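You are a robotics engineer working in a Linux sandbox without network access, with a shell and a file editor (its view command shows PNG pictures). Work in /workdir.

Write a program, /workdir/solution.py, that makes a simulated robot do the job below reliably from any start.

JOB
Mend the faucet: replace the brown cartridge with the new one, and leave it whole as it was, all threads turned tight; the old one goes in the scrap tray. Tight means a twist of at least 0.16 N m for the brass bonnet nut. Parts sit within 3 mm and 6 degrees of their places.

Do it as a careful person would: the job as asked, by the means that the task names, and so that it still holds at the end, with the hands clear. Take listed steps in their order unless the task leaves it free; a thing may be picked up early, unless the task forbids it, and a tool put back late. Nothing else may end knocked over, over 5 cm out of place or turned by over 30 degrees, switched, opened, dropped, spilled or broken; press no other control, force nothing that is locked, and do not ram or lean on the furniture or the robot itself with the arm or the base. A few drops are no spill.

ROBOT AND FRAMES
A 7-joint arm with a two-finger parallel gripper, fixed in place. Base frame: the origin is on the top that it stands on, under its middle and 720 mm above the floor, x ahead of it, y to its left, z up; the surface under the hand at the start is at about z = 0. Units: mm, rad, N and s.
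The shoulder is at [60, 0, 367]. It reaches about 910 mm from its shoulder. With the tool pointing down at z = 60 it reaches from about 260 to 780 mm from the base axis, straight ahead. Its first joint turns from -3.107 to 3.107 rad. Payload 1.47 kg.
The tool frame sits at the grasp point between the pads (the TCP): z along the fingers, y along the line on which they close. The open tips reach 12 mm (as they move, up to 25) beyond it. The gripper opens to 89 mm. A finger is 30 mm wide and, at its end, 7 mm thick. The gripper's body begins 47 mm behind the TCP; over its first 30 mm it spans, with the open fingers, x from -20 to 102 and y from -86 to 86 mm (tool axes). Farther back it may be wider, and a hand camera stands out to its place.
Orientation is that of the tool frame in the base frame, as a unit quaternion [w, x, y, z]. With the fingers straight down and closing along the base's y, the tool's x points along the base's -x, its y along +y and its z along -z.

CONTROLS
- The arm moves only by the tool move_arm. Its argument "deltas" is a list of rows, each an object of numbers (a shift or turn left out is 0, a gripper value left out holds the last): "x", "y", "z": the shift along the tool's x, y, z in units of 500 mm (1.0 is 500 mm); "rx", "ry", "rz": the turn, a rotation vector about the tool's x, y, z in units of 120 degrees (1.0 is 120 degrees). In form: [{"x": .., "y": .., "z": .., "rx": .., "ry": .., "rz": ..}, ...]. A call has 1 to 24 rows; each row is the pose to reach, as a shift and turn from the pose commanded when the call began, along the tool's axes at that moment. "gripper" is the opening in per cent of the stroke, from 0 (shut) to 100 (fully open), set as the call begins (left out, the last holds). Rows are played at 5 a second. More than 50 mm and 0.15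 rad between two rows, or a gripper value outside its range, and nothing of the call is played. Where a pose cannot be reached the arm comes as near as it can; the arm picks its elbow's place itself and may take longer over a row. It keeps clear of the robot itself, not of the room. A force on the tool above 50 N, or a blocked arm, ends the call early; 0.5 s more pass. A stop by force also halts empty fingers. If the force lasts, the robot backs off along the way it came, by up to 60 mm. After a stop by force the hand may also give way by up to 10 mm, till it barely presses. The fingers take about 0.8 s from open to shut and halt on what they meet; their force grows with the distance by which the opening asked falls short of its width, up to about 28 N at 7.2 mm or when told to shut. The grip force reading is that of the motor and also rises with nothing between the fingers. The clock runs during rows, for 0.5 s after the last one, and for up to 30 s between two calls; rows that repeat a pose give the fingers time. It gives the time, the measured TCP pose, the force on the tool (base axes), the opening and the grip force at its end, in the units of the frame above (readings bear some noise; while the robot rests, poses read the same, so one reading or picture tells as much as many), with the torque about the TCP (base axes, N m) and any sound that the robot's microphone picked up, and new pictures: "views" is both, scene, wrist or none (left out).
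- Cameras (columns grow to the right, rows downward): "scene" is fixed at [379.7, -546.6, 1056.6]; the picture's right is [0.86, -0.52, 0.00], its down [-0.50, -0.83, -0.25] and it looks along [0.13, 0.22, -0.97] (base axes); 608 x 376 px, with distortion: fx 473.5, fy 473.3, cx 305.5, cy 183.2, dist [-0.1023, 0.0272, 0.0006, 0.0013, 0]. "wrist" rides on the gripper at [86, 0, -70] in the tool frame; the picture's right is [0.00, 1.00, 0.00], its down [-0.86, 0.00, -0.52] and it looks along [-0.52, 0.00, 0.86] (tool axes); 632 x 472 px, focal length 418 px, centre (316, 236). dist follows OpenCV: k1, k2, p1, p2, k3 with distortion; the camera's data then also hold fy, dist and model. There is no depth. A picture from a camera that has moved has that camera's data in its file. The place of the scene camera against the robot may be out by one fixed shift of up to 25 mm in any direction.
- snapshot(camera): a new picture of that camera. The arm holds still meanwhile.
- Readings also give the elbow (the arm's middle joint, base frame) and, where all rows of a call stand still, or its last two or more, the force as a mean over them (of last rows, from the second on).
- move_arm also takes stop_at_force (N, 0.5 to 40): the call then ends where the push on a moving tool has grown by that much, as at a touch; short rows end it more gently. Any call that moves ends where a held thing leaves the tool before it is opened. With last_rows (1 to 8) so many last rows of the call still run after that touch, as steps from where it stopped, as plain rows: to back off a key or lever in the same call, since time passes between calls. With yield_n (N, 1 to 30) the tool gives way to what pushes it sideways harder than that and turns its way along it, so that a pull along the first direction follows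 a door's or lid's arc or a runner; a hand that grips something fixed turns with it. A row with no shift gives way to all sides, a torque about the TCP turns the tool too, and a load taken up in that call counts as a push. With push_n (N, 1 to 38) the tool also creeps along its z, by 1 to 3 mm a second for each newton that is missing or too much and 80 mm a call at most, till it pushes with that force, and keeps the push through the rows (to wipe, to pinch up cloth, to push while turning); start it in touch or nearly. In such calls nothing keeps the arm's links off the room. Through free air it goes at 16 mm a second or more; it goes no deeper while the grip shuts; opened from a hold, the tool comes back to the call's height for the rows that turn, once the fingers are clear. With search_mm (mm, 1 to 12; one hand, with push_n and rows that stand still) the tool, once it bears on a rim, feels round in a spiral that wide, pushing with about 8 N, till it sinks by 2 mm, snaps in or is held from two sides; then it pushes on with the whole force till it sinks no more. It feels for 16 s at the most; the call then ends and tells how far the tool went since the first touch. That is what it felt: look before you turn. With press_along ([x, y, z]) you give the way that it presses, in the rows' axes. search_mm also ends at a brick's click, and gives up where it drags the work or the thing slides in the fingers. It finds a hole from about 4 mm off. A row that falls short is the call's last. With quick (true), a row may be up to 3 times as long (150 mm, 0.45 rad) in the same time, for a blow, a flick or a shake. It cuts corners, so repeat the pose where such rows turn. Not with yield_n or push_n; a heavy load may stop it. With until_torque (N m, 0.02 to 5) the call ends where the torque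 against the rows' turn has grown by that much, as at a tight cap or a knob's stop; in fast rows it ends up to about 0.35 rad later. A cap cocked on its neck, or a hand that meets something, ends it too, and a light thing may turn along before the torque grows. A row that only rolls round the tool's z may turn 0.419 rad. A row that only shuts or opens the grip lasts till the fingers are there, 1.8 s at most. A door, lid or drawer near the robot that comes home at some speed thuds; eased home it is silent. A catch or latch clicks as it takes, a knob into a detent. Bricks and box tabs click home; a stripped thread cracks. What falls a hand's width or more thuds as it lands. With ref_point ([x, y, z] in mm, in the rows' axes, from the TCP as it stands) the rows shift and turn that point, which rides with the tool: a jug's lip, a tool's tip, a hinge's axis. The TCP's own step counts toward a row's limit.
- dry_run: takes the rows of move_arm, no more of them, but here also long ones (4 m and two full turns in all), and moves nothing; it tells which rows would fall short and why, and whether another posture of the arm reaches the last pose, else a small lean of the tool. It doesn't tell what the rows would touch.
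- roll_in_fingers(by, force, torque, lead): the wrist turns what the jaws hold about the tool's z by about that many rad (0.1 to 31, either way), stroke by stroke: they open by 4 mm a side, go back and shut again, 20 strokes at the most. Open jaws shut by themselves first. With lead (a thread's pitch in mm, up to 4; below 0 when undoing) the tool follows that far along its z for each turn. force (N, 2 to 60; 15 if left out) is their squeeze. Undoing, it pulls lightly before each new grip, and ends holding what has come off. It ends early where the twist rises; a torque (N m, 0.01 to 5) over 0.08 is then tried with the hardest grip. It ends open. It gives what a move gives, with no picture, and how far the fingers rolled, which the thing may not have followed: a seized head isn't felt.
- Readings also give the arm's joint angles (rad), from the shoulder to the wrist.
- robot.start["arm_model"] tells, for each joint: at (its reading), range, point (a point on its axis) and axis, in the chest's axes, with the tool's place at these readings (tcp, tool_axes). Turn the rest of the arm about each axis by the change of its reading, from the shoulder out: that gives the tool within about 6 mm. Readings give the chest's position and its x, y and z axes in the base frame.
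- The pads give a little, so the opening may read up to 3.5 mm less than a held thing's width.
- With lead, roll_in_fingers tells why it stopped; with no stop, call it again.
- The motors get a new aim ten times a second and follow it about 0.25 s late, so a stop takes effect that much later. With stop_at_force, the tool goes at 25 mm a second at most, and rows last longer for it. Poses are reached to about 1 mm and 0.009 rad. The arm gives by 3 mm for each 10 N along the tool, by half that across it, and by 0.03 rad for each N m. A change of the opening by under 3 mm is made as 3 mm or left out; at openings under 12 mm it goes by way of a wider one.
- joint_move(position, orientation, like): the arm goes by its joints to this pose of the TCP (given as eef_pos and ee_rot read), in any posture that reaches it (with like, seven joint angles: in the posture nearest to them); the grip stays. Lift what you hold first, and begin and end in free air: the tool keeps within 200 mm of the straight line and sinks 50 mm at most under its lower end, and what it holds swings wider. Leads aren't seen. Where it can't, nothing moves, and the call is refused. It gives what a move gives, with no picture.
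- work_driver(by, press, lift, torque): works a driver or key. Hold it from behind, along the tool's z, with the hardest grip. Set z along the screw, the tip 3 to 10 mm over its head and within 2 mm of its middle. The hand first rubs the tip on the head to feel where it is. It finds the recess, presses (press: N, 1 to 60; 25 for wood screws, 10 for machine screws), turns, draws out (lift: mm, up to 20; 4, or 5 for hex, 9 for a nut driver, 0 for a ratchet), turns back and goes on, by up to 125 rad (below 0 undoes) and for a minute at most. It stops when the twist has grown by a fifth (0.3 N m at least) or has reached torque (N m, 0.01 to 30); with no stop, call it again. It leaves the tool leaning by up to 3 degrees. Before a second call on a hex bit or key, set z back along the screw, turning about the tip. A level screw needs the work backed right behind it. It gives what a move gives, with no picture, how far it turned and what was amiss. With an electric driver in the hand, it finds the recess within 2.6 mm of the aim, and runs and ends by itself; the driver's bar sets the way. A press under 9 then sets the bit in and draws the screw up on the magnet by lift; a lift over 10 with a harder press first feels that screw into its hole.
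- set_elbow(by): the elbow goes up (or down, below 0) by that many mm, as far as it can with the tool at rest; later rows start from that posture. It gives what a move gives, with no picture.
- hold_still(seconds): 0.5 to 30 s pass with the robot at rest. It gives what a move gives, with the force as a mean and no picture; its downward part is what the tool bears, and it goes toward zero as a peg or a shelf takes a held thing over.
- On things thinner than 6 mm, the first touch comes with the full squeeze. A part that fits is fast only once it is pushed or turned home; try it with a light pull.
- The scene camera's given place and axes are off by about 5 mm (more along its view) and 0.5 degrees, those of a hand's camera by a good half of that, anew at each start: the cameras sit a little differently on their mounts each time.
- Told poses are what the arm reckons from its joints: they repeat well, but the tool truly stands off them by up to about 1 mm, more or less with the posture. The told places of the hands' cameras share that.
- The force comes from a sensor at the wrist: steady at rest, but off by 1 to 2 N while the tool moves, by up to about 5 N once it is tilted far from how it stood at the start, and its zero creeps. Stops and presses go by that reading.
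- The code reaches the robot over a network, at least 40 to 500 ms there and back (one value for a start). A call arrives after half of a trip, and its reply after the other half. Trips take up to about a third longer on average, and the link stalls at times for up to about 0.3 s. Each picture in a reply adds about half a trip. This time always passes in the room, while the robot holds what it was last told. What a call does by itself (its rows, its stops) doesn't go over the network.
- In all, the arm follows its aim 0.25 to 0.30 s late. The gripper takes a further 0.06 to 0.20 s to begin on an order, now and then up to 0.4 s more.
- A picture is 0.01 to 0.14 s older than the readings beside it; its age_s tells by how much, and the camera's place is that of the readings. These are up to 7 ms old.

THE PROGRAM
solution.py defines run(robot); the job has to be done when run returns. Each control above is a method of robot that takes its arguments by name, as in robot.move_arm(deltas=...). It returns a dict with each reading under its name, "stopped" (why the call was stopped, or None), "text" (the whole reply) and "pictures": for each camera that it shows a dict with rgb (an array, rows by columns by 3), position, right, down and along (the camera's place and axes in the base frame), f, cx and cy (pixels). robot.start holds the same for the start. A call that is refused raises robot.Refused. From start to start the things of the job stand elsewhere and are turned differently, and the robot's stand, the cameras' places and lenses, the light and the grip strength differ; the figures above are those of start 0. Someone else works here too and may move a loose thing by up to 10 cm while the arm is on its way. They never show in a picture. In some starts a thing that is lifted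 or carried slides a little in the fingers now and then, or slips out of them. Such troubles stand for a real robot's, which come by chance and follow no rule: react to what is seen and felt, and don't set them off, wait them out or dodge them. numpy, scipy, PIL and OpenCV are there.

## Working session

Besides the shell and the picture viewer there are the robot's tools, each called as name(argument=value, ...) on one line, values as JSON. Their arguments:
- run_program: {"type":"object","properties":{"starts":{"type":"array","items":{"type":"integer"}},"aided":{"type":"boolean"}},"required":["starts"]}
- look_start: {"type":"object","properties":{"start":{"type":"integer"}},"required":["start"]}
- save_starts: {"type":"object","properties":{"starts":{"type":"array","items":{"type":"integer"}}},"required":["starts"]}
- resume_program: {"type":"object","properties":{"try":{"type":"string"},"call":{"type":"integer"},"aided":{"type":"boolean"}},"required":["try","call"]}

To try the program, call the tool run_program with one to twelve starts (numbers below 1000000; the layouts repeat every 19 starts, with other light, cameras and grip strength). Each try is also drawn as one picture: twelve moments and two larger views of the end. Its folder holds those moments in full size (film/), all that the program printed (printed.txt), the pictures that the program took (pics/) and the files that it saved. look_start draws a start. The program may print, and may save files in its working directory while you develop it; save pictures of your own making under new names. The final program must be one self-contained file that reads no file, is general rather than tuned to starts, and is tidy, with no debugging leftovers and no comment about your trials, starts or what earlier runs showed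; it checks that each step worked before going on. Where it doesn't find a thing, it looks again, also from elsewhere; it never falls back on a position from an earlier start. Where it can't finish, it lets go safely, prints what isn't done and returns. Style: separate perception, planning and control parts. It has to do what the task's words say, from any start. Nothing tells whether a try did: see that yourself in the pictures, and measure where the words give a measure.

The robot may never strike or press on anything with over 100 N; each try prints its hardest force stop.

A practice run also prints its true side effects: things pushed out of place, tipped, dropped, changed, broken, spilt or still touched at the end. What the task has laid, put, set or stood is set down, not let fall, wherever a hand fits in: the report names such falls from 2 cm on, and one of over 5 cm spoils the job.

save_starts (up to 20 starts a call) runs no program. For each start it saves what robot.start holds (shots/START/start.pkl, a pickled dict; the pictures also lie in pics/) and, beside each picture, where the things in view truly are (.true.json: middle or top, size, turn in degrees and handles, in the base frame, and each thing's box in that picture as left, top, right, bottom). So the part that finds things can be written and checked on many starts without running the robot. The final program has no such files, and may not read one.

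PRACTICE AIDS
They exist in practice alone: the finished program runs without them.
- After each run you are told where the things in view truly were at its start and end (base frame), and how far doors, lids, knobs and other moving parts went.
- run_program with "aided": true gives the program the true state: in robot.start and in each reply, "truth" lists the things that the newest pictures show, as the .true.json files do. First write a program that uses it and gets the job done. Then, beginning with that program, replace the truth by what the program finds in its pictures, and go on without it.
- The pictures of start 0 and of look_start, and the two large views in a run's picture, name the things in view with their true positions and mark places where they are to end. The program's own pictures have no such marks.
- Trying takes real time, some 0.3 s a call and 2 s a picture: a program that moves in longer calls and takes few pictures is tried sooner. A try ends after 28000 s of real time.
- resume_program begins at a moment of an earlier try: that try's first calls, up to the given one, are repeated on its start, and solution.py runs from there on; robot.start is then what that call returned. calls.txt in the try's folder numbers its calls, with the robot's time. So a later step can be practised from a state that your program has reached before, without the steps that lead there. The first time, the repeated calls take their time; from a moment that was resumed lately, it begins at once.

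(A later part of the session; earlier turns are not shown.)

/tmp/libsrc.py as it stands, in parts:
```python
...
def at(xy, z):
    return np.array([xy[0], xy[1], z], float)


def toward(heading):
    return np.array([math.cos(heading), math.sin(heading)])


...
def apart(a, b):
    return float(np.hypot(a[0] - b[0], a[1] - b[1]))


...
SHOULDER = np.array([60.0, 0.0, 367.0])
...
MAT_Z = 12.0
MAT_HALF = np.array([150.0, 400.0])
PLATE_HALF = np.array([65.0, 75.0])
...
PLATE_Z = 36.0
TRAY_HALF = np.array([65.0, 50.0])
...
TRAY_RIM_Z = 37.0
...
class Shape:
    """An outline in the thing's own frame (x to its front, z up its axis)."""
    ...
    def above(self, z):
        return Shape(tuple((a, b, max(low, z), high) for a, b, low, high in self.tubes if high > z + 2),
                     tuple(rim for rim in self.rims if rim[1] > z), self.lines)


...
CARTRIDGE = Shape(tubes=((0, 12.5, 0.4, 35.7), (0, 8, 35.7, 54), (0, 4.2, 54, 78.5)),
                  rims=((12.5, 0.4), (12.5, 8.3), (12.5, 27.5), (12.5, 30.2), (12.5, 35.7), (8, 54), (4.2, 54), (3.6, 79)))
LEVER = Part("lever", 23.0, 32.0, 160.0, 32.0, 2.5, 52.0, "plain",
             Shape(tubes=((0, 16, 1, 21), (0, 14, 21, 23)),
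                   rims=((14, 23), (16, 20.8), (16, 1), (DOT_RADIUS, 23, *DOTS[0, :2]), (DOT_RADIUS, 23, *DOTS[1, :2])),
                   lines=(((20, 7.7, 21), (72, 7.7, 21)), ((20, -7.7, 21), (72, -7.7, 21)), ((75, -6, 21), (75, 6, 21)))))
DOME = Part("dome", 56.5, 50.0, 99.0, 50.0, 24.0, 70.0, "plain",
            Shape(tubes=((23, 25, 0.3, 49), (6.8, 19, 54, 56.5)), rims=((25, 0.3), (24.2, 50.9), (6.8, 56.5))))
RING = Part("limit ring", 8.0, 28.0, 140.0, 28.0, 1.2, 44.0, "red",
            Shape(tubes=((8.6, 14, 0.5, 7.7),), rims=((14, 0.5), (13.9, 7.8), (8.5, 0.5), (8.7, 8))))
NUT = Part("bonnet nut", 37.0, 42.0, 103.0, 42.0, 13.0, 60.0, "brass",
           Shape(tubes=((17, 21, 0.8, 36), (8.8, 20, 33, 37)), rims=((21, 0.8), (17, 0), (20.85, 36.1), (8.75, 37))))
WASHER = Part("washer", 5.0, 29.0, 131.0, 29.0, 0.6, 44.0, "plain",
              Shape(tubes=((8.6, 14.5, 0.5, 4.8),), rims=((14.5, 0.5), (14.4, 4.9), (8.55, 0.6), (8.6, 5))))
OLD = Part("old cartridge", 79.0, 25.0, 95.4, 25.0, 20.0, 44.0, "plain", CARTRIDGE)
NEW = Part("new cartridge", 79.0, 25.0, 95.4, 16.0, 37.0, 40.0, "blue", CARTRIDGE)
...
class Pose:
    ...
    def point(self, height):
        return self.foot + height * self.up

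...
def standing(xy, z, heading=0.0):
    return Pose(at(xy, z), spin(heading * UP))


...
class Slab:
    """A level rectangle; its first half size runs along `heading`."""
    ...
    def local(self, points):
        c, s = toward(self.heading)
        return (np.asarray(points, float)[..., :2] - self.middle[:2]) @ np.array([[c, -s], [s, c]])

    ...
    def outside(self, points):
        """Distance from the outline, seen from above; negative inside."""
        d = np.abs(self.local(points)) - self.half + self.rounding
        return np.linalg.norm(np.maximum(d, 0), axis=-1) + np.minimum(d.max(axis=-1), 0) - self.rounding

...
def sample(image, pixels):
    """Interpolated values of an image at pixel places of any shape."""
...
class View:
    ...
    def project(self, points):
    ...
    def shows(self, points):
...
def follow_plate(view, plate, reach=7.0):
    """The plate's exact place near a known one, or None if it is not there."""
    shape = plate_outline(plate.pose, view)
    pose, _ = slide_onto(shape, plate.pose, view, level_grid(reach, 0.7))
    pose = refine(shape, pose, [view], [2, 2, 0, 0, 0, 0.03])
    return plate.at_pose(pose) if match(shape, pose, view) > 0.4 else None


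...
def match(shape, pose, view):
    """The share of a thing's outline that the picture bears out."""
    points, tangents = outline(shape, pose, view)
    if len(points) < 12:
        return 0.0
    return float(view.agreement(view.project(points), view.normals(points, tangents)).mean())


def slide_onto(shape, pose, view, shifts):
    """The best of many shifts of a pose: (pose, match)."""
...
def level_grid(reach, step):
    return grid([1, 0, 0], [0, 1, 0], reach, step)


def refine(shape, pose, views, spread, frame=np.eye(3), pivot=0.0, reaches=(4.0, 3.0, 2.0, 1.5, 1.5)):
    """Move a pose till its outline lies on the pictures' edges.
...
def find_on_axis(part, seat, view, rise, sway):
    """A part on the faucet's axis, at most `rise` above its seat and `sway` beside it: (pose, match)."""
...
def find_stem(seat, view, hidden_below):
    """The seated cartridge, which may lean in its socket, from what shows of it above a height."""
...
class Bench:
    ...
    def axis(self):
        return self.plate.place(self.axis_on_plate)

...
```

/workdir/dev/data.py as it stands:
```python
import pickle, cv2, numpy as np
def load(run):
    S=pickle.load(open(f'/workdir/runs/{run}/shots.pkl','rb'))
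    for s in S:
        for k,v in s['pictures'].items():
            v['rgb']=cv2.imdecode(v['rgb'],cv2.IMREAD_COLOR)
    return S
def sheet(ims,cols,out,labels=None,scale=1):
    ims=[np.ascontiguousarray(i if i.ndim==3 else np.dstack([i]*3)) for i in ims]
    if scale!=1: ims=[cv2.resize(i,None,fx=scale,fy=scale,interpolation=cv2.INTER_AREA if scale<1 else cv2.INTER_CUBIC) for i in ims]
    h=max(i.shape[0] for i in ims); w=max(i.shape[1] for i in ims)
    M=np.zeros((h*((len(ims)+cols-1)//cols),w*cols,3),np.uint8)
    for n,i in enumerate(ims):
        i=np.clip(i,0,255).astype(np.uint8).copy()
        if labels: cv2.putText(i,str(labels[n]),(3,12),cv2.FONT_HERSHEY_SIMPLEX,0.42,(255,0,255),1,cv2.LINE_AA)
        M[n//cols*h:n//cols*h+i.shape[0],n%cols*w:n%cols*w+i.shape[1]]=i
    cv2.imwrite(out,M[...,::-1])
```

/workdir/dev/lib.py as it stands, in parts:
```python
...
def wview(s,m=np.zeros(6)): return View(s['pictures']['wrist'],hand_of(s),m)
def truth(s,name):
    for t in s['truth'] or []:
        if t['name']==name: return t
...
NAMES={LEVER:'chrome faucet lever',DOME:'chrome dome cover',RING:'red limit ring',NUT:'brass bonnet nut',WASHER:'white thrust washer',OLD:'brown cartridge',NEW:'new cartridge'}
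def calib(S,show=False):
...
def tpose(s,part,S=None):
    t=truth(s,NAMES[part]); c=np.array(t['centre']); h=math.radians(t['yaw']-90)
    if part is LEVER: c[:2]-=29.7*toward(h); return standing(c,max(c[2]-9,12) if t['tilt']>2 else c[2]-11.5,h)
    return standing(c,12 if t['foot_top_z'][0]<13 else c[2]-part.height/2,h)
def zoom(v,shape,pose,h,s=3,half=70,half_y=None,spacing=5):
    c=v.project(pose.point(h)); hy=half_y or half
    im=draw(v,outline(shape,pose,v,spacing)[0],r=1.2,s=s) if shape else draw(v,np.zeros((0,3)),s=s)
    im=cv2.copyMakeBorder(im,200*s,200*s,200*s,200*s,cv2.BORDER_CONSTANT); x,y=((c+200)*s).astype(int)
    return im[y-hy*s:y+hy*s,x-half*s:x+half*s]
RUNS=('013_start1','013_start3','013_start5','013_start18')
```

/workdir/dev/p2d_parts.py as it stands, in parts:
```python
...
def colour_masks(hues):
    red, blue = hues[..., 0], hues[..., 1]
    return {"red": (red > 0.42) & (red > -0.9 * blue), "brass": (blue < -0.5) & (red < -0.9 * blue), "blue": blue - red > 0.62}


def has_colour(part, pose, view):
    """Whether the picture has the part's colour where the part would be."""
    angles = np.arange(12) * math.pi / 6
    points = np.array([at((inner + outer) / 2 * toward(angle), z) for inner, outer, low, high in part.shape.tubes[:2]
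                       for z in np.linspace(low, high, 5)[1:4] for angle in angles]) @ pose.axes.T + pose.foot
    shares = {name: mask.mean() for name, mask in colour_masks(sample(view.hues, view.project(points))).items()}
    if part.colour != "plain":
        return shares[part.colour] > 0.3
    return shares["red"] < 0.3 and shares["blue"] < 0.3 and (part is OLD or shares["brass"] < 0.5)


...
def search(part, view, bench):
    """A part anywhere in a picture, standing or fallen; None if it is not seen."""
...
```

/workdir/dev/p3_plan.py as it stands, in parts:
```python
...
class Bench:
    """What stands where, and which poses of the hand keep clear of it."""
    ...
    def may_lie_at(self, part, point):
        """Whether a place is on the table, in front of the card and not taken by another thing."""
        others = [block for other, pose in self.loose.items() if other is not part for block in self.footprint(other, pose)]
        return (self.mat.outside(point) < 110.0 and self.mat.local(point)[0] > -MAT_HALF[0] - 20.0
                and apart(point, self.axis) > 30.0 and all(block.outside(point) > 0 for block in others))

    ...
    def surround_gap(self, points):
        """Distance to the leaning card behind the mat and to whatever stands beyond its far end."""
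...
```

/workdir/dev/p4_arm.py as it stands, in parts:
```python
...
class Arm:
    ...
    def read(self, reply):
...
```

```bash
cd /workdir/dev; cat > t12.py <<'E'
from lib import *
ims=[]
for run in RUNS:
    S=load(run); m=calib(S)
    for s in S:
        t=truth(s,NAMES[NEW])
        if 'wrist' not in s['pictures'] or not t or 'centre' not in t: continue
        if not (s['tag']=='survey' or 'new' in s['tag']): continue
        v=wview(s,m); p=tpose(s,NEW)
        if not v.shows(p.point(30)[None])[0]: continue
        angles = np.arange(12) * math.pi / 6
        points = np.array([at((inner + outer) / 2 * toward(angle), z) for inner, outer, low, high in NEW.shape.tubes[:2] for z in np.linspace(low, high, 5)[1:4] for angle in angles]) @ p.axes.T + p.foot
        h=sample(v.hues,v.project(points)); b=h[:,1]-h[:,0]
        ring=np.array([at(p.foot[:2]+60*toward(a),12) for a in angles]); hm=sample(v.hues,v.project(ring))
        print(run[4:],s['tag'][:10],np.percentile(b,[10,30,50,70,90]).round(2),'hue',np.median(h,axis=0).round(2),'mat',np.median(hm,axis=0).round(2),'rgb',np.median(sample(v.rgb,v.project(points)),axis=0))
        if s['tag'] in('survey','hover new cartridge'): ims.append(zoom(v,None,p,30,2,70))
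sheet(ims,6,'/tmp/a.png')
E
python3 t12.py
```

```text
start1 survey [-1.04 -0.51  0.28  0.59  0.68] hue [-0.16  0.13] mat [-0.1  -0.01] rgb [57.03 74.01 80.2 ]
start1 survey [0.16 0.75 0.91 1.01 1.09] hue [-0.51  0.41] mat [-0.01 -0.11] rgb [ 55.73 105.37 166.11]
start1 hover new  [0.01 0.55 0.62 0.69 0.83] hue [-0.31  0.3 ] mat [-0.09 -0.03] rgb [38.95 57.14 80.78]
start1 grip new c [-0.03  0.42  0.54  0.66  0.75] hue [-0.27  0.26] mat [-0.02 -0.04] rgb [22.57 34.67 42.88]
start1 bring new  [-0.03  0.49  0.53  0.63  0.89] hue [-0.28  0.26] mat [ 0.01 -0.13] rgb [31.63 44.78 60.43]
start1 fitted new [-0.6   0.33  0.67  0.7   0.86] hue [-0.36  0.3 ] mat [ 0.01 -0.13] rgb [49.59 75.89 97.09]
start3 survey [-1.21 -0.61  0.26  0.5   0.59] hue [-0.11  0.16] mat [-0.01 -0.08] rgb [73.7  97.12 91.58]
start3 survey [0.18 0.58 0.83 0.86 0.88] hue [-0.45  0.38] mat [-0.03 -0.04] rgb [ 65.68 106.44 157.6 ]
start3 hover new  [-1.32 -1.06 -0.16  0.21  0.38] hue [ 0.1  -0.06] mat [ 0.08 -0.15] rgb [84.05 82.3  57.81]
start3 grip new c [-1.24 -0.69  0.23  0.35  0.44] hue [-0.07  0.16] mat [ 0.09 -0.15] rgb [70.22 75.73 81.72]
start3 carry new  [-1.03 -0.52  0.29  0.45  0.58] hue [-0.13  0.11] mat [-0.04 -0.04] rgb [59.89 68.59 82.11]
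start3 put new ca [-1.25 -1.14  0.03  0.39  0.54] hue [-0.01  0.  ] mat [-0.02 -0.05] rgb [67.5  72.48 67.69]
start3 hover new  [-0.5   0.5   0.6   0.64  0.72] hue [-0.31  0.27] mat [-0.03 -0.06] rgb [35.3  52.12 72.23]
start3 grip new c [-0.05  0.46  0.54  0.6   0.71] hue [-0.28  0.25] mat [-0.02 -0.06] rgb [37.55 51.91 67.48]
start3 bring new  [-0.02  0.39  0.47  0.5   0.74] hue [-0.23  0.23] mat [ 0.07 -0.16] rgb [37.12 48.67 62.3 ]
start3 fitted new [-0.52  0.36  0.57  0.65  0.76] hue [-0.3   0.27] mat [ 0.07 -0.16] rgb [46.6  64.47 87.05]
start5 survey [-1.08 -0.43  0.57  0.77  0.85] hue [-0.27  0.3 ] mat [-0.1   0.01] rgb [ 68.8   87.08 101.91]
start5 survey [0.33 0.81 0.96 1.04 1.1 ] hue [-0.54  0.43] mat [-0.11  0.04] rgb [ 63.6 111.3 184.7]
start5 hover new  [-0.9  -0.07  0.49  0.62  0.71] hue [-0.23  0.26] mat [-0.09  0.01] rgb [40.25 48.63 61.86]
start5 grip new c [-0.73  0.4   0.6   0.66  0.76] hue [-0.28  0.32] mat [-0.11  0.03] rgb [35.13 48.08 68.42]
start5 carry new  [-0.73  0.07  0.62  0.67  0.77] hue [-0.29  0.33] mat [-0.11  0.03] rgb [52.53 68.49 92.34]
start5 put new ca [-1.12 -0.06  0.47  0.62  0.7 ] hue [-0.22  0.26] mat [-0.1   0.02] rgb [43.48 57.95 75.59]
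start5 hover new  [-0.6   0.62  0.7   0.76  0.83] hue [-0.37  0.34] mat [-0.11  0.02] rgb [34.09 55.69 75.62]
start5 grip new c [0.03 0.45 0.55 0.67 0.76] hue [-0.28  0.27] mat [-0.1   0.02] rgb [21.88 33.6  47.33]
start5 bring new  [0.09 0.6  0.66 0.75 0.9 ] hue [-0.34  0.32] mat [ 0.01 -0.09] rgb [34.17 52.58 75.12]
start5 fitted new [-0.32  0.72  0.84  0.95  1.05] hue [-0.44  0.4 ] mat [ 0.   -0.07] rgb [ 47.16  75.07 117.93]
start18 survey [-0.89 -0.24  0.66  0.78  0.85] hue [-0.29  0.36] mat [-0.16  0.08] rgb [ 62.8   87.73 114.87]
start18 hover new  [-0.79  0.22  0.74  0.82  0.93] hue [-0.34  0.39] mat [-0.15  0.08] rgb [ 45.41  68.47 102.19]
start18 grip new c [-0.51  0.72  0.81  0.83  0.86] hue [-0.39  0.41] mat [-0.16  0.1 ] rgb [ 50.3   76.88 120.03]
start18 carry new  [-0.53  0.58  0.73  0.8   0.91] hue [-0.34  0.38] mat [-0.16  0.1 ] rgb [46.05 66.03 96.53]
start18 put new ca [-0.63  0.3   0.71  0.8   0.84] hue [-0.33  0.37] mat [-0.16  0.08] rgb [ 48.68  72.58 108.5 ]
start18 hover new  [0.15 0.74 0.8  0.88 0.94] hue [-0.4   0.41] mat [-0.15  0.08] rgb [ 37.97  65.96 101.29]
start18 grip new c [0.26 0.67 0.77 0.83 0.93] hue [-0.38  0.38] mat [-0.14  0.06] rgb [23.12 36.89 54.27]
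start18 bring new  [0.03 0.65 0.7  0.78 1.  ] hue [-0.34  0.36] mat [-0.06 -0.  ] rgb [36.42 53.84 79.61]
start18 fitted new [-0.24  0.59  0.83  0.88  0.99] hue [-0.42  0.4 ] mat [-0.06 -0.  ] rgb [ 49.24  82.49 117.97]
```

View /tmp/a.png

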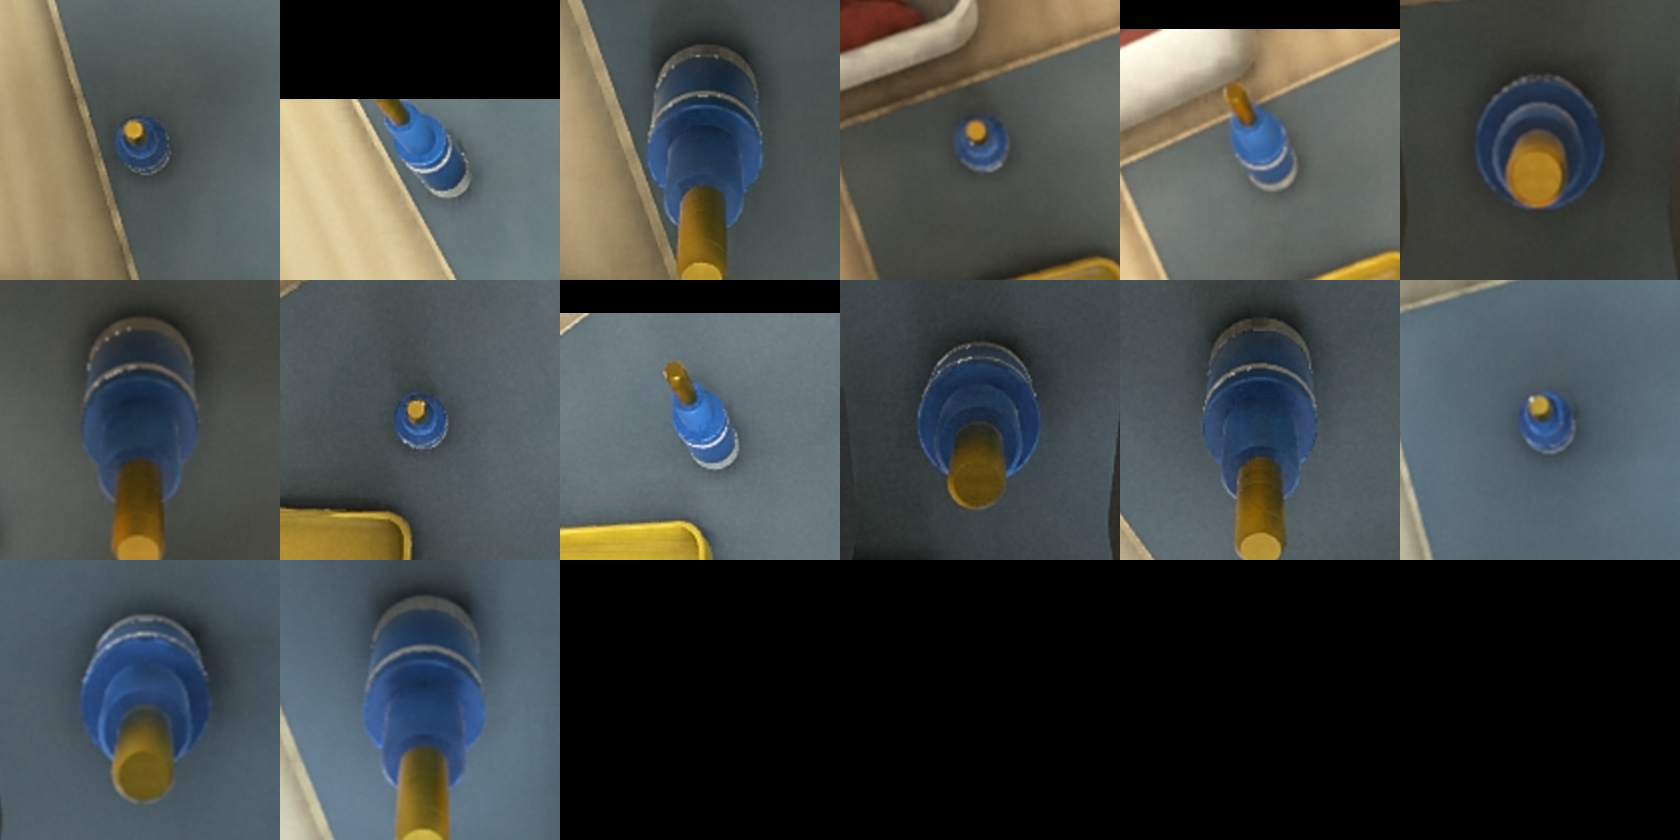

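```bash
cd /workdir/dev; python3 - <<'E'
import re
s=open('p2d_parts.py').read()
s=s.replace('"blue": blue - red > 0.62}','"blue": blue - red > 0.42}')
s=s.replace('''at((inner + outer) / 2 * toward(angle), z) for inner, outer, low, high in part.shape.tubes[:2]''','''at((outer - 2.0) * toward(angle), z) for _, outer, low, high in part.shape.tubes[:2]''')
s=s.replace('''        return shares[part.colour] > 0.3
    return shares["red"] < 0.3 and shares["blue"] < 0.3 and (part is OLD or shares["brass"] < 0.5)''','''        return shares[part.colour] > 0.2
    return shares["red"] < 0.3 and shares["blue"] < 0.3 and (part is OLD or shares["brass"] < 0.5)''')
open('p2d_parts.py','w').write(s)
s=open('p3_plan.py').read()
s=s.replace('''        return (self.mat.outside(point) < 110.0 and self.mat.local(point)[0] > -MAT_HALF[0] - 20.0
                and apart(point, self.axis) > 30.0 and all(block.outside(point) > 0 for block in others))''','''        return (self.mat.outside(point) < 110.0 and self.surround_gap(at(point, 0.0)) > -10.0
                and apart(point, self.axis) > 30.0 and all(block.outside(point) > 0 for block in others))''')
open('p3_plan.py','w').write(s)
E
cat > t13.py <<'E'
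from lib import *
import time
ims=[];labs=[]
def bench_of(S):
    T={}
    for s in S[:8]:
        for t in s['truth'] or []: T.setdefault(t['name'],t)
    b=T['faucet parts board']; mat=Slab(np.array(b['centre'][:2]),math.radians(b['yaw']-90),MAT_HALF,MAT_Z)
    if mat.local(SHOULDER)[0]>0: mat.heading+=math.pi
    t=T['scrap tray']; tray=Slab(np.array(t.get('centre',t.get('top'))[:2]),math.radians(t['yaw']),TRAY_HALF,TRAY_RIM_Z)
    return Bench(mat,Slab(np.array(T['chrome dome cover']['centre'][:2]),math.radians(T['faucet body']['yaw']-90),PLATE_HALF,PLATE_Z),tray)
if __name__=='__main__':
  for run in RUNS:
    S=load(run); m=calib(S); bench=bench_of(S)
    for s in S:
        if s['tag'] not in('survey','hover old cartridge','put old cartridge') or 'wrist' not in s['pictures']: continue
        v=wview(s,m if s['tag']!='survey' else np.zeros(6)); out=[]
        for part in ([NEW] if s['tag']=='survey' else [OLD] if 'put' in s['tag'] else [LEVER,DOME,RING,NUT,WASHER]):
            t=truth(s,NAMES[part]); t0=time.time(); p=search(part,v,bench); dt=time.time()-t0
            vis=t and 'centre' in t and v.shows(np.array([t['centre']],float))[0]
            if p is None: out.append(f"{part.name[:6]} {'MISSED' if vis else 'none'} {dt:.0f}s")
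            else:
                out.append(f"{part.name[:6]} {apart(p.foot,tpose(s,part).foot) if vis else -1:.1f} tilt{math.degrees(p.tilt):.0f} m{match(part.shape,p,v):.2f} {dt:.0f}s")
                if not vis or apart(p.foot,tpose(s,part).foot)>6 or p.tilt>.1: ims.append(zoom(v,part.shape,p,10,2,70)); labs.append(part.name)
        print(run[4:],s['tag'][:9],out,flush=True)
  if ims: sheet(ims,6,'/tmp/a.png',labs)
E
python3 t13.py
```

```text
start1 survey ['new ca 3.6 tilt0 m0.80 1s']
start1 survey ['new ca 3.7 tilt0 m0.76 1s']
start1 survey ['new ca none 0s']
start1 hover old ['lever 201.0 tilt90 m0.72 10s', 'dome -1.0 tilt90 m0.63 5s', 'limit  none 0s', 'bonnet none 0s', 'washer -1.0 tilt90 m0.81 1s']
start1 put old c ['old ca 1.0 tilt0 m0.76 17s']
start3 survey ['new ca 1.8 tilt0 m0.79 1s']
start3 survey ['new ca 2.4 tilt0 m0.72 1s']
start3 survey ['new ca none 0s']
start3 hover old ['lever 126.2 tilt90 m0.67 9s', 'dome 0.2 tilt0 m0.69 5s', 'limit  0.8 tilt0 m0.95 1s', 'bonnet -1.0 tilt90 m0.79 0s', 'washer -1.0 tilt90 m0.87 1s']
start3 put old c ['old ca 0.5 tilt0 m0.72 29s']
start5 survey ['new ca 2.4 tilt0 m0.78 1s']
start5 survey ['new ca 1.5 tilt0 m0.74 1s']
start5 survey ['new ca none 0s']
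start5 hover old ['lever 185.5 tilt90 m0.65 8s', 'dome 0.9 tilt0 m0.67 5s', 'limit  0.1 tilt0 m0.94 0s', 'bonnet -1.0 tilt90 m0.60 0s', 'washer 0.2 tilt0 m0.90 1s']
start5 put old c ['old ca 0.3 tilt0 m0.69 25s']
start18 survey ['new ca 2.2 tilt0 m0.76 1s']
start18 survey ['new ca none 0s']
start18 survey ['new ca none 0s']
start18 hover old ['lever 193.4 tilt90 m0.56 10s', 'dome 119.1 tilt90 m0.63 6s', 'limit  none 0s', 'bonnet none 0s', 'washer -1.0 tilt90 m0.82 1s']
start18 put old c ['old ca 0.7 tilt0 m0.74 18s']
```

View /tmp/a.png

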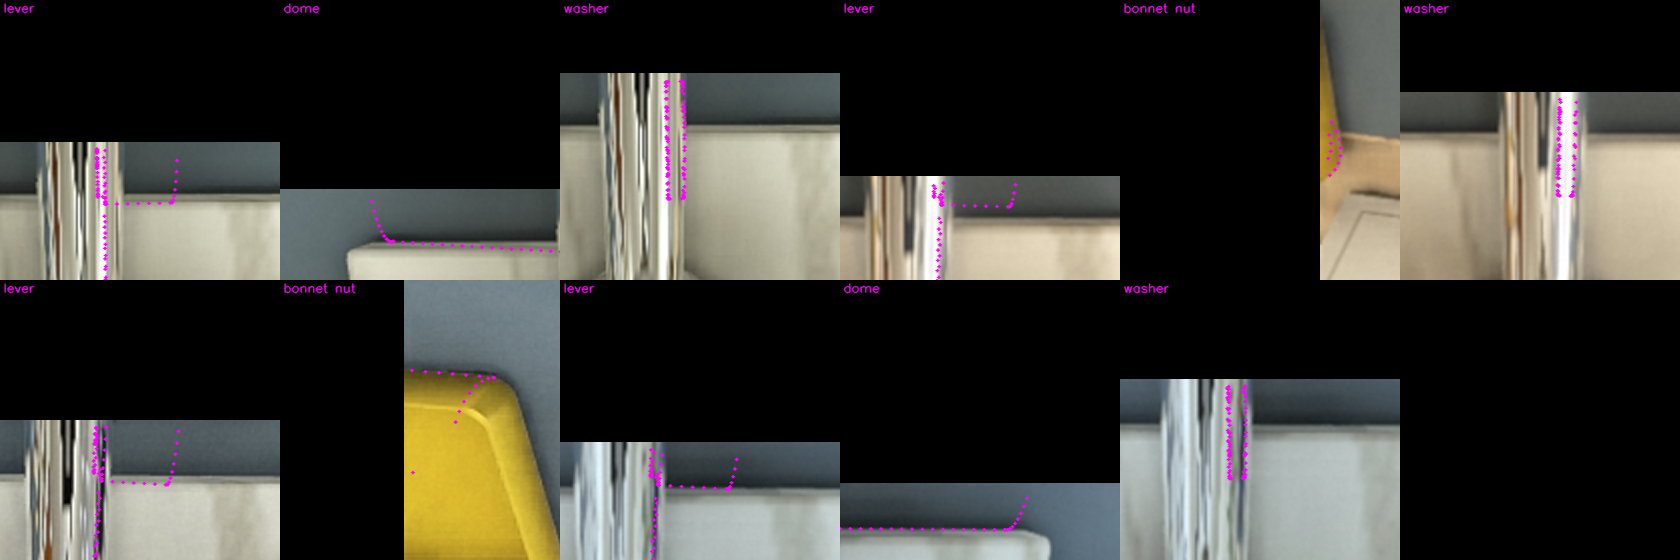

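```bash
cd /workdir/dev; cat > t14.py <<'E'
from lib import *
ims=[];labs=[]
for run in RUNS:
    S=load(run); m=calib(S); h=math.radians(truth(S[0],'faucet body')['yaw']-90)
    for tag in ('lift old cartridge','bring new cartridge','fitted new cartridge','fitted washer'):
        s=[s for s in S if s['tag']==tag][0]; v=wview(s,m)
        pose=standing(calib.axis,111,h)
        ims.append(zoom(v,None,pose,10,2,90,85)); labs.append(tag)
sheet(ims,4,'/tmp/a.png',labs)
E
python3 t14.py; python3 - <<'E'
import json,glob
for i in range(19):
    T={}
    for f in glob.glob(f'/workdir/shots/{i}/pics/*.true.json'):
        d=json.load(open(f)); d=d if isinstance(d,list) else d.get('things',d)
        for t in d: T[t['name']]=t
    print(i,[T.get(n,{}).get('yaw') for n in('faucet body','chrome faucet lever')],end='; ')
E
```

```text
0 [0.0, 0.0]; 1 [12.0, 12.0]; 2 [-17.0, -17.0]; 3 [-36.0, -36.0]; 4 [-38.0, -38.0]; 5 [-71.0, -71.0]; 6 [-42.0, -42.0]; 7 [-48.0, -48.0]; 8 [-19.0, -19.0]; 9 [41.0, 40.0]; 10 [-54.0, -55.0]; 11 [23.0, 23.0]; 12 [-43.0, -43.0]; 13 [-25.0, -25.0]; 14 [-14.0, -14.0]; 15 [-23.0, -23.0]; 16 [-61.0, -61.0]; 17 [-30.0, -30.0]; 18 [136.0, 136.0]; 
```

View /tmp/a.png

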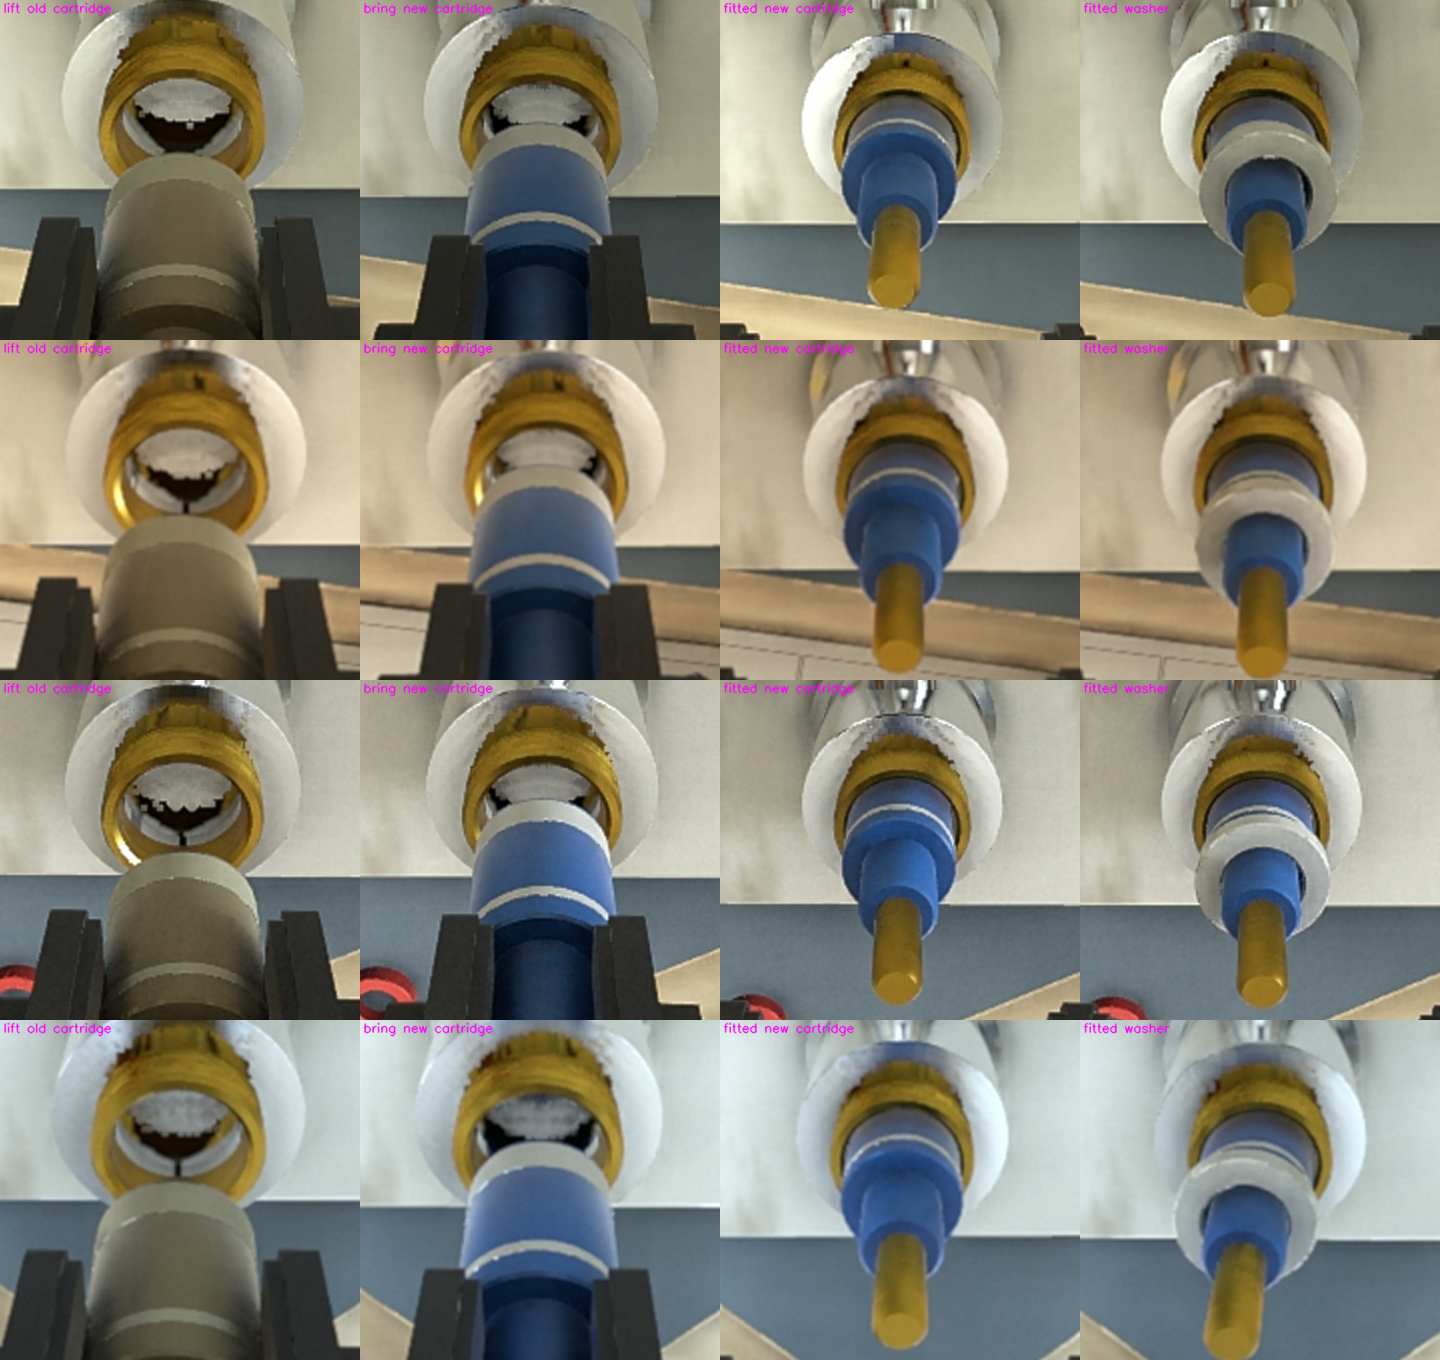

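```bash
cd /workdir/dev; cat > t15.py <<'E'
from lib import *
D=[]
for run in RUNS:
    S=load(run); m=calib(S); h=math.radians(truth(S[0],'faucet body')['yaw']-90); ax=calib.axis.copy()
    D.append((run,S,m,h,ax))
def collar(ro,ri,zl): return Shape(tubes=((ri,ro,zl,0),),rims=((ro,-0.3),(ri,-0.3)))
for ro in (15.5,16,16.5,17):
  for ri in (12.8,13.2,13.6,14):
    sc=[]
    for run,S,m,h,ax in D:
        v=wview([s for s in S if s['tag']=='lift old cartridge'][0],m); sh=collar(ro,ri,-8)
        p,_=slide_onto(sh,standing(ax,111,h),v,level_grid(3,.4)); p=refine(sh,p,[v],[2,2,0,0,0,0],reaches=(2,1.5)); sc.append(match(sh,p,v))
    print(ro,ri,np.round(sc,2),np.mean(sc).round(2))
E
python3 t15.py
```

```text
15.5 12.8 [0.53 0.57 0.61 0.57] 0.57
15.5 13.2 [0.58 0.58 0.64 0.6 ] 0.6
15.5 13.6 [0.57 0.57 0.61 0.59] 0.59
15.5 14 [0.57 0.56 0.66 0.59] 0.6
16 12.8 [0.5  0.54 0.57 0.57] 0.54
16 13.2 [0.53 0.57 0.61 0.57] 0.57
16 13.6 [0.56 0.58 0.63 0.58] 0.59
16 14 [0.56 0.6  0.64 0.58] 0.59
16.5 12.8 [0.56 0.54 0.57 0.57] 0.56
16.5 13.2 [0.55 0.55 0.59 0.58] 0.57
16.5 13.6 [0.53 0.55 0.56 0.53] 0.54
16.5 14 [0.5  0.57 0.6  0.52] 0.55
17 12.8 [0.55 0.53 0.55 0.49] 0.53
17 13.2 [0.54 0.51 0.54 0.54] 0.53
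17 13.6 [0.51 0.48 0.52 0.47] 0.5
17 14 [0.46 0.48 0.48 0.42] 0.46
```

```bash
cd /workdir/dev; cat > t16.py <<'E'
from lib import *
ims=[]
sh=Shape(tubes=((13.5,15.8,-8,0),),rims=((15.8,-0.3),(13.5,-0.3)))
for run in RUNS:
    S=load(run); m=calib(S); h=math.radians(truth(S[0],'faucet body')['yaw']-90); ax=calib.axis.copy()
    plate=Slab(ax[:2],h,PLATE_HALF,PLATE_Z); out=[]
    for tag in ('hover bonnet nut','hover washer','hover old cartridge','lift old cartridge','bring new cartridge','fitted new cartridge','bring washer','fitted washer','bring bonnet nut','fitted bonnet nut','fitted limit ring','fitted dome'):
        s=[s for s in S if s['tag']==tag][0]; v=wview(s,m); q=follow_plate(v,plate); txt=f'{tag:22s} P{plate.local(q.middle).round(1)}'
        seat=standing(q.middle,95.4,h)
        if tag in('hover bonnet nut','fitted bonnet nut','fitted limit ring'):
            p,sc=find_on_axis(NUT,standing(q.middle,103,h),v,0,3); txt+=f' nut {plate.local(p.foot).round(1)} {sc:.2f}'
        elif tag=='fitted dome':
            p,sc=find_on_axis(DOME,standing(q.middle,99,h),v,0,3); txt+=f' dome {plate.local(p.foot).round(1)} {sc:.2f}'
        else:
            s2=sh if tag in('lift old cartridge','bring new cartridge') else Shape(sh.tubes+((0,12.5,0,20),(0,14.5,20,25)),sh.rims)
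            p,_=slide_onto(s2,standing(q.middle,111,h),v,level_grid(3,.4)); p=refine(s2,p,[v],[2,2,0,0,0,0],reaches=(2,1.5)); txt+=f' col {plate.local(p.foot).round(1)} {match(s2,p,v):.2f}'
            if tag=='lift old cartridge':
                t=np.arange(-22,22,.1); x,y=np.meshgrid(t,t); pts=np.dstack([x,y,0*x])@p.axes.T+p.foot; im=sample(v.rgb,v.project(pts)).astype(np.uint8)
                for r in(13.5,15.8):
                    for a in np.arange(0,6.28,.2): cv2.circle(im,(int(220+10*r*math.cos(a)),int(220+10*r*math.sin(a))),1,(255,0,255),-1)
                ims.append(im)
        if 'lift' not in tag and tag!='bring new cartridge':
            hb={'hover bonnet nut':140,'hover washer':136,'fitted washer':136,'bring bonnet nut':136,'fitted bonnet nut':140,'fitted limit ring':148,'fitted dome':156}.get(tag,113)
            st=find_stem(seat,v,hb)
            txt+=' stem None' if st is None else f' neck {plate.local(st.point(54)).round(1)} top {plate.local(st.point(79)).round(1)} m{match(CARTRIDGE.above(hb-95.4),st,v):.2f}'
        print(run[4:],txt)
sheet(ims,4,'/tmp/a.png')
E
python3 t16.py
```

```text
start1 hover bonnet nut       P[ 0.1 -0.1] nut [ 0.4 -0.1] 0.74 neck [ 0.  -0.3] top [ 0.  -0.5] m0.70
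start1 hover washer           P[-0.2  0.1] col [-0.3  0.6] 0.81 neck [-0.3 -0.1] top [-0.3 -0.2] m0.61
start1 hover old cartridge    P[-0.2 -0. ] col [-0.2  0.6] 0.86 neck [-0.8 -0.1] top [-1.  -0.1] m0.63
start1 lift old cartridge     P[-0.  0.] col [0.2 0. ] 0.57
start1 bring new cartridge    P[-0.2  0.3] col [-0.2  0.4] 0.51
start1 fitted new cartridge   P[0.  0.1] col [-0.1  0.4] 0.88 neck [4.5 0.4] top [6.6 0.4] m0.71
start1 bring washer           P[-0.1  0.1] col [-0.2  0.3] 0.89 neck [2.  0.5] top [2.7 0.6] m0.72
start1 fitted washer          P[0.1 0.3] col [-0.   0.6] 0.74 neck [ 2.1 -1.4] top [ 3.5 -2.2] m0.70
start1 bring bonnet nut       P[0.3 0.3] col [0.2 0.6] 0.77 stem None
start1 fitted bonnet nut      P[-0.3 -0.2] nut [-0.1 -0.1] 0.74 neck [ 0.3 -0.8] top [ 0.6 -1.1] m0.78
start1 fitted limit ring      P[-0.4 -0.1] nut [-0.1 -0.1] 0.67 neck [ 0.  -0.7] top [ 0.3 -0.9] m0.81
start1 fitted dome            P[-0.1  0. ] dome [-1.   0.3] 0.61 neck [ 0.5 -0.5] top [ 0.9 -0.8] m0.85
start3 hover bonnet nut       P[-0.3 -0.1] nut [0.2 0.1] 0.72 neck [-0.2  0.3] top [-0.2  0.4] m0.68
start3 hover washer           P[-0.5  0.1] col [3.4 0.2] 0.72 neck [-1.9  0.3] top [-2.4  0.4] m0.52
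start3 hover old cartridge    P[-0.2 -0. ] col [0.9 0.4] 0.80 neck [-0.1  0.2] top [-0.1  0.4] m0.62
start3 lift old cartridge     P[-1.9 -0.8] col [-1.3 -1. ] 0.60
start3 bring new cartridge    P[-2.1 -1. ] col [-1.5 -1.4] 0.45
start3 fitted new cartridge   P[-1.9 -1. ] col [-1.6 -0.5] 0.83 neck [-0.8 -0.1] top [-0.4  0.3] m0.76
start3 bring washer           P[-1.4 -0.6] col [-1.2 -0.1] 0.84 neck [-0.5  0.3] top [-0.2  0.6] m0.64
start3 fitted washer          P[-1.7 -0.6] col [ 0.8 -0.5] 0.75 neck [-1.6 -0.5] top [-1.4 -0.4] m0.70
start3 bring bonnet nut       P[-1.8 -0.7] col [ 0.7 -0.6] 0.72 stem None
start3 fitted bonnet nut      P[-3.1  0.4] nut [-2.6  0.5] 0.74 neck [-2.7  0.4] top [-2.4  0.5] m0.75
start3 fitted limit ring      P[-3.4  0. ] nut [-2.8  0.1] 0.68 neck [-2.5 -1. ] top [-1.9 -1.5] m0.82
start3 fitted dome            P[-3.   0.2] dome [-6.3 -0.1] 0.39 neck [-1.9 -0.5] top [-1.2 -0.9] m0.60
start5 hover bonnet nut       P[ 0.2 -0.4] nut [ 0.3 -0.1] 0.71 neck [ 0.2 -0.9] top [ 0.2 -1.1] m0.71
start5 hover washer           P[ 0.1 -0.3] col [0.  0.4] 0.76 neck [ 0.  -0.7] top [ 0.  -0.9] m0.63
start5 hover old cartridge    P[-0.  -0.4] col [ 0.5 -0.3] 0.79 neck [-0.7 -0.7] top [-0.9 -0.8] m0.61
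start5 lift old cartridge     P[-0.2 -0.4] col [-0.1 -0.3] 0.62
start5 bring new cartridge    P[-0.1 -0.7] col [-0.1 -0.6] 0.50
start5 fitted new cartridge   P[ 0.  -0.4] col [-0.1 -0.3] 0.85 neck [0.4 0.7] top [0.9 1. ] m0.76
start5 bring washer           P[ 0.1 -0.2] col [-0.1 -0.2] 0.86 neck [0.1 0.9] top [0.1 1.3] m0.68
start5 fitted washer          P[ 0.  -0.4] col [-0.3 -0.3] 0.83 neck [-0.  -0.2] top [ 0.1 -0.1] m0.69
start5 bring bonnet nut       P[ 0.3 -0.6] col [ 0.1 -0.6] 0.83 stem None
start5 fitted bonnet nut      P[-0.1 -0.3] nut [0. 0.] 0.73 neck [ 0.2 -0.2] top [ 0.4 -0.2] m0.73
start5 fitted limit ring      P[-0.1 -0.4] nut [ 0.1 -0.1] 0.68 neck [-0.  -0.4] top [ 0.2 -0.5] m0.81
start5 fitted dome            P[-0.  -0.2] dome [-1.8 -0.3] 0.53 neck [ 0.4 -0.4] top [ 0.8 -0.5] m0.80
start18 hover bonnet nut       P[ 0.5 -0.3] nut [0.7 0.4] 0.77 neck [0.7 0.4] top [0.8 0.7] m0.74
start18 hover washer           P[ 0.2 -0. ] col [1.  0.2] 0.72 neck [0.2 0.4] top [0.2 0.6] m0.62
start18 hover old cartridge    P[0.5 0.1] col [1.  0.6] 0.76 neck [-0.   0.5] top [-0.2  0.6] m0.61
start18 lift old cartridge     P[0.8 0.7] col [0.9 0.6] 0.60
start18 bring new cartridge    P[0.7 0. ] col [0.8 0.6] 0.46
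start18 fitted new cartridge   P[ 1.  -0.3] col [ 0.8 -0.1] 0.88 neck [ 2.3 -0.2] top [ 2.7 -0.2] m0.73
start18 bring washer           P[0.9 0.2] col [1.  0.6] 0.84 neck [2.1 0.4] top [2.4 0.4] m0.70
start18 fitted washer          P[ 0.8 -0. ] col [0.9 0.2] 0.72 neck [0.8 3.4] top [1.1 4.9] m0.67
start18 bring bonnet nut       P[ 0.9 -0.1] col [2.9 0.3] 0.66 stem None
start18 fitted bonnet nut      P[ 0.1 -0.2] nut [0.2 0.3] 0.73 neck [0.7 0.5] top [0.9 0.8] m0.75
start18 fitted limit ring      P[ 0.5 -0.3] nut [0.5 0.3] 0.66 neck [1.  0.4] top [1.3 0.6] m0.81
start18 fitted dome            P[ 0.4 -0.1] dome [0.8 0.5] 0.50 neck [1.1 0.3] top [1.6 0.6] m0.71
```

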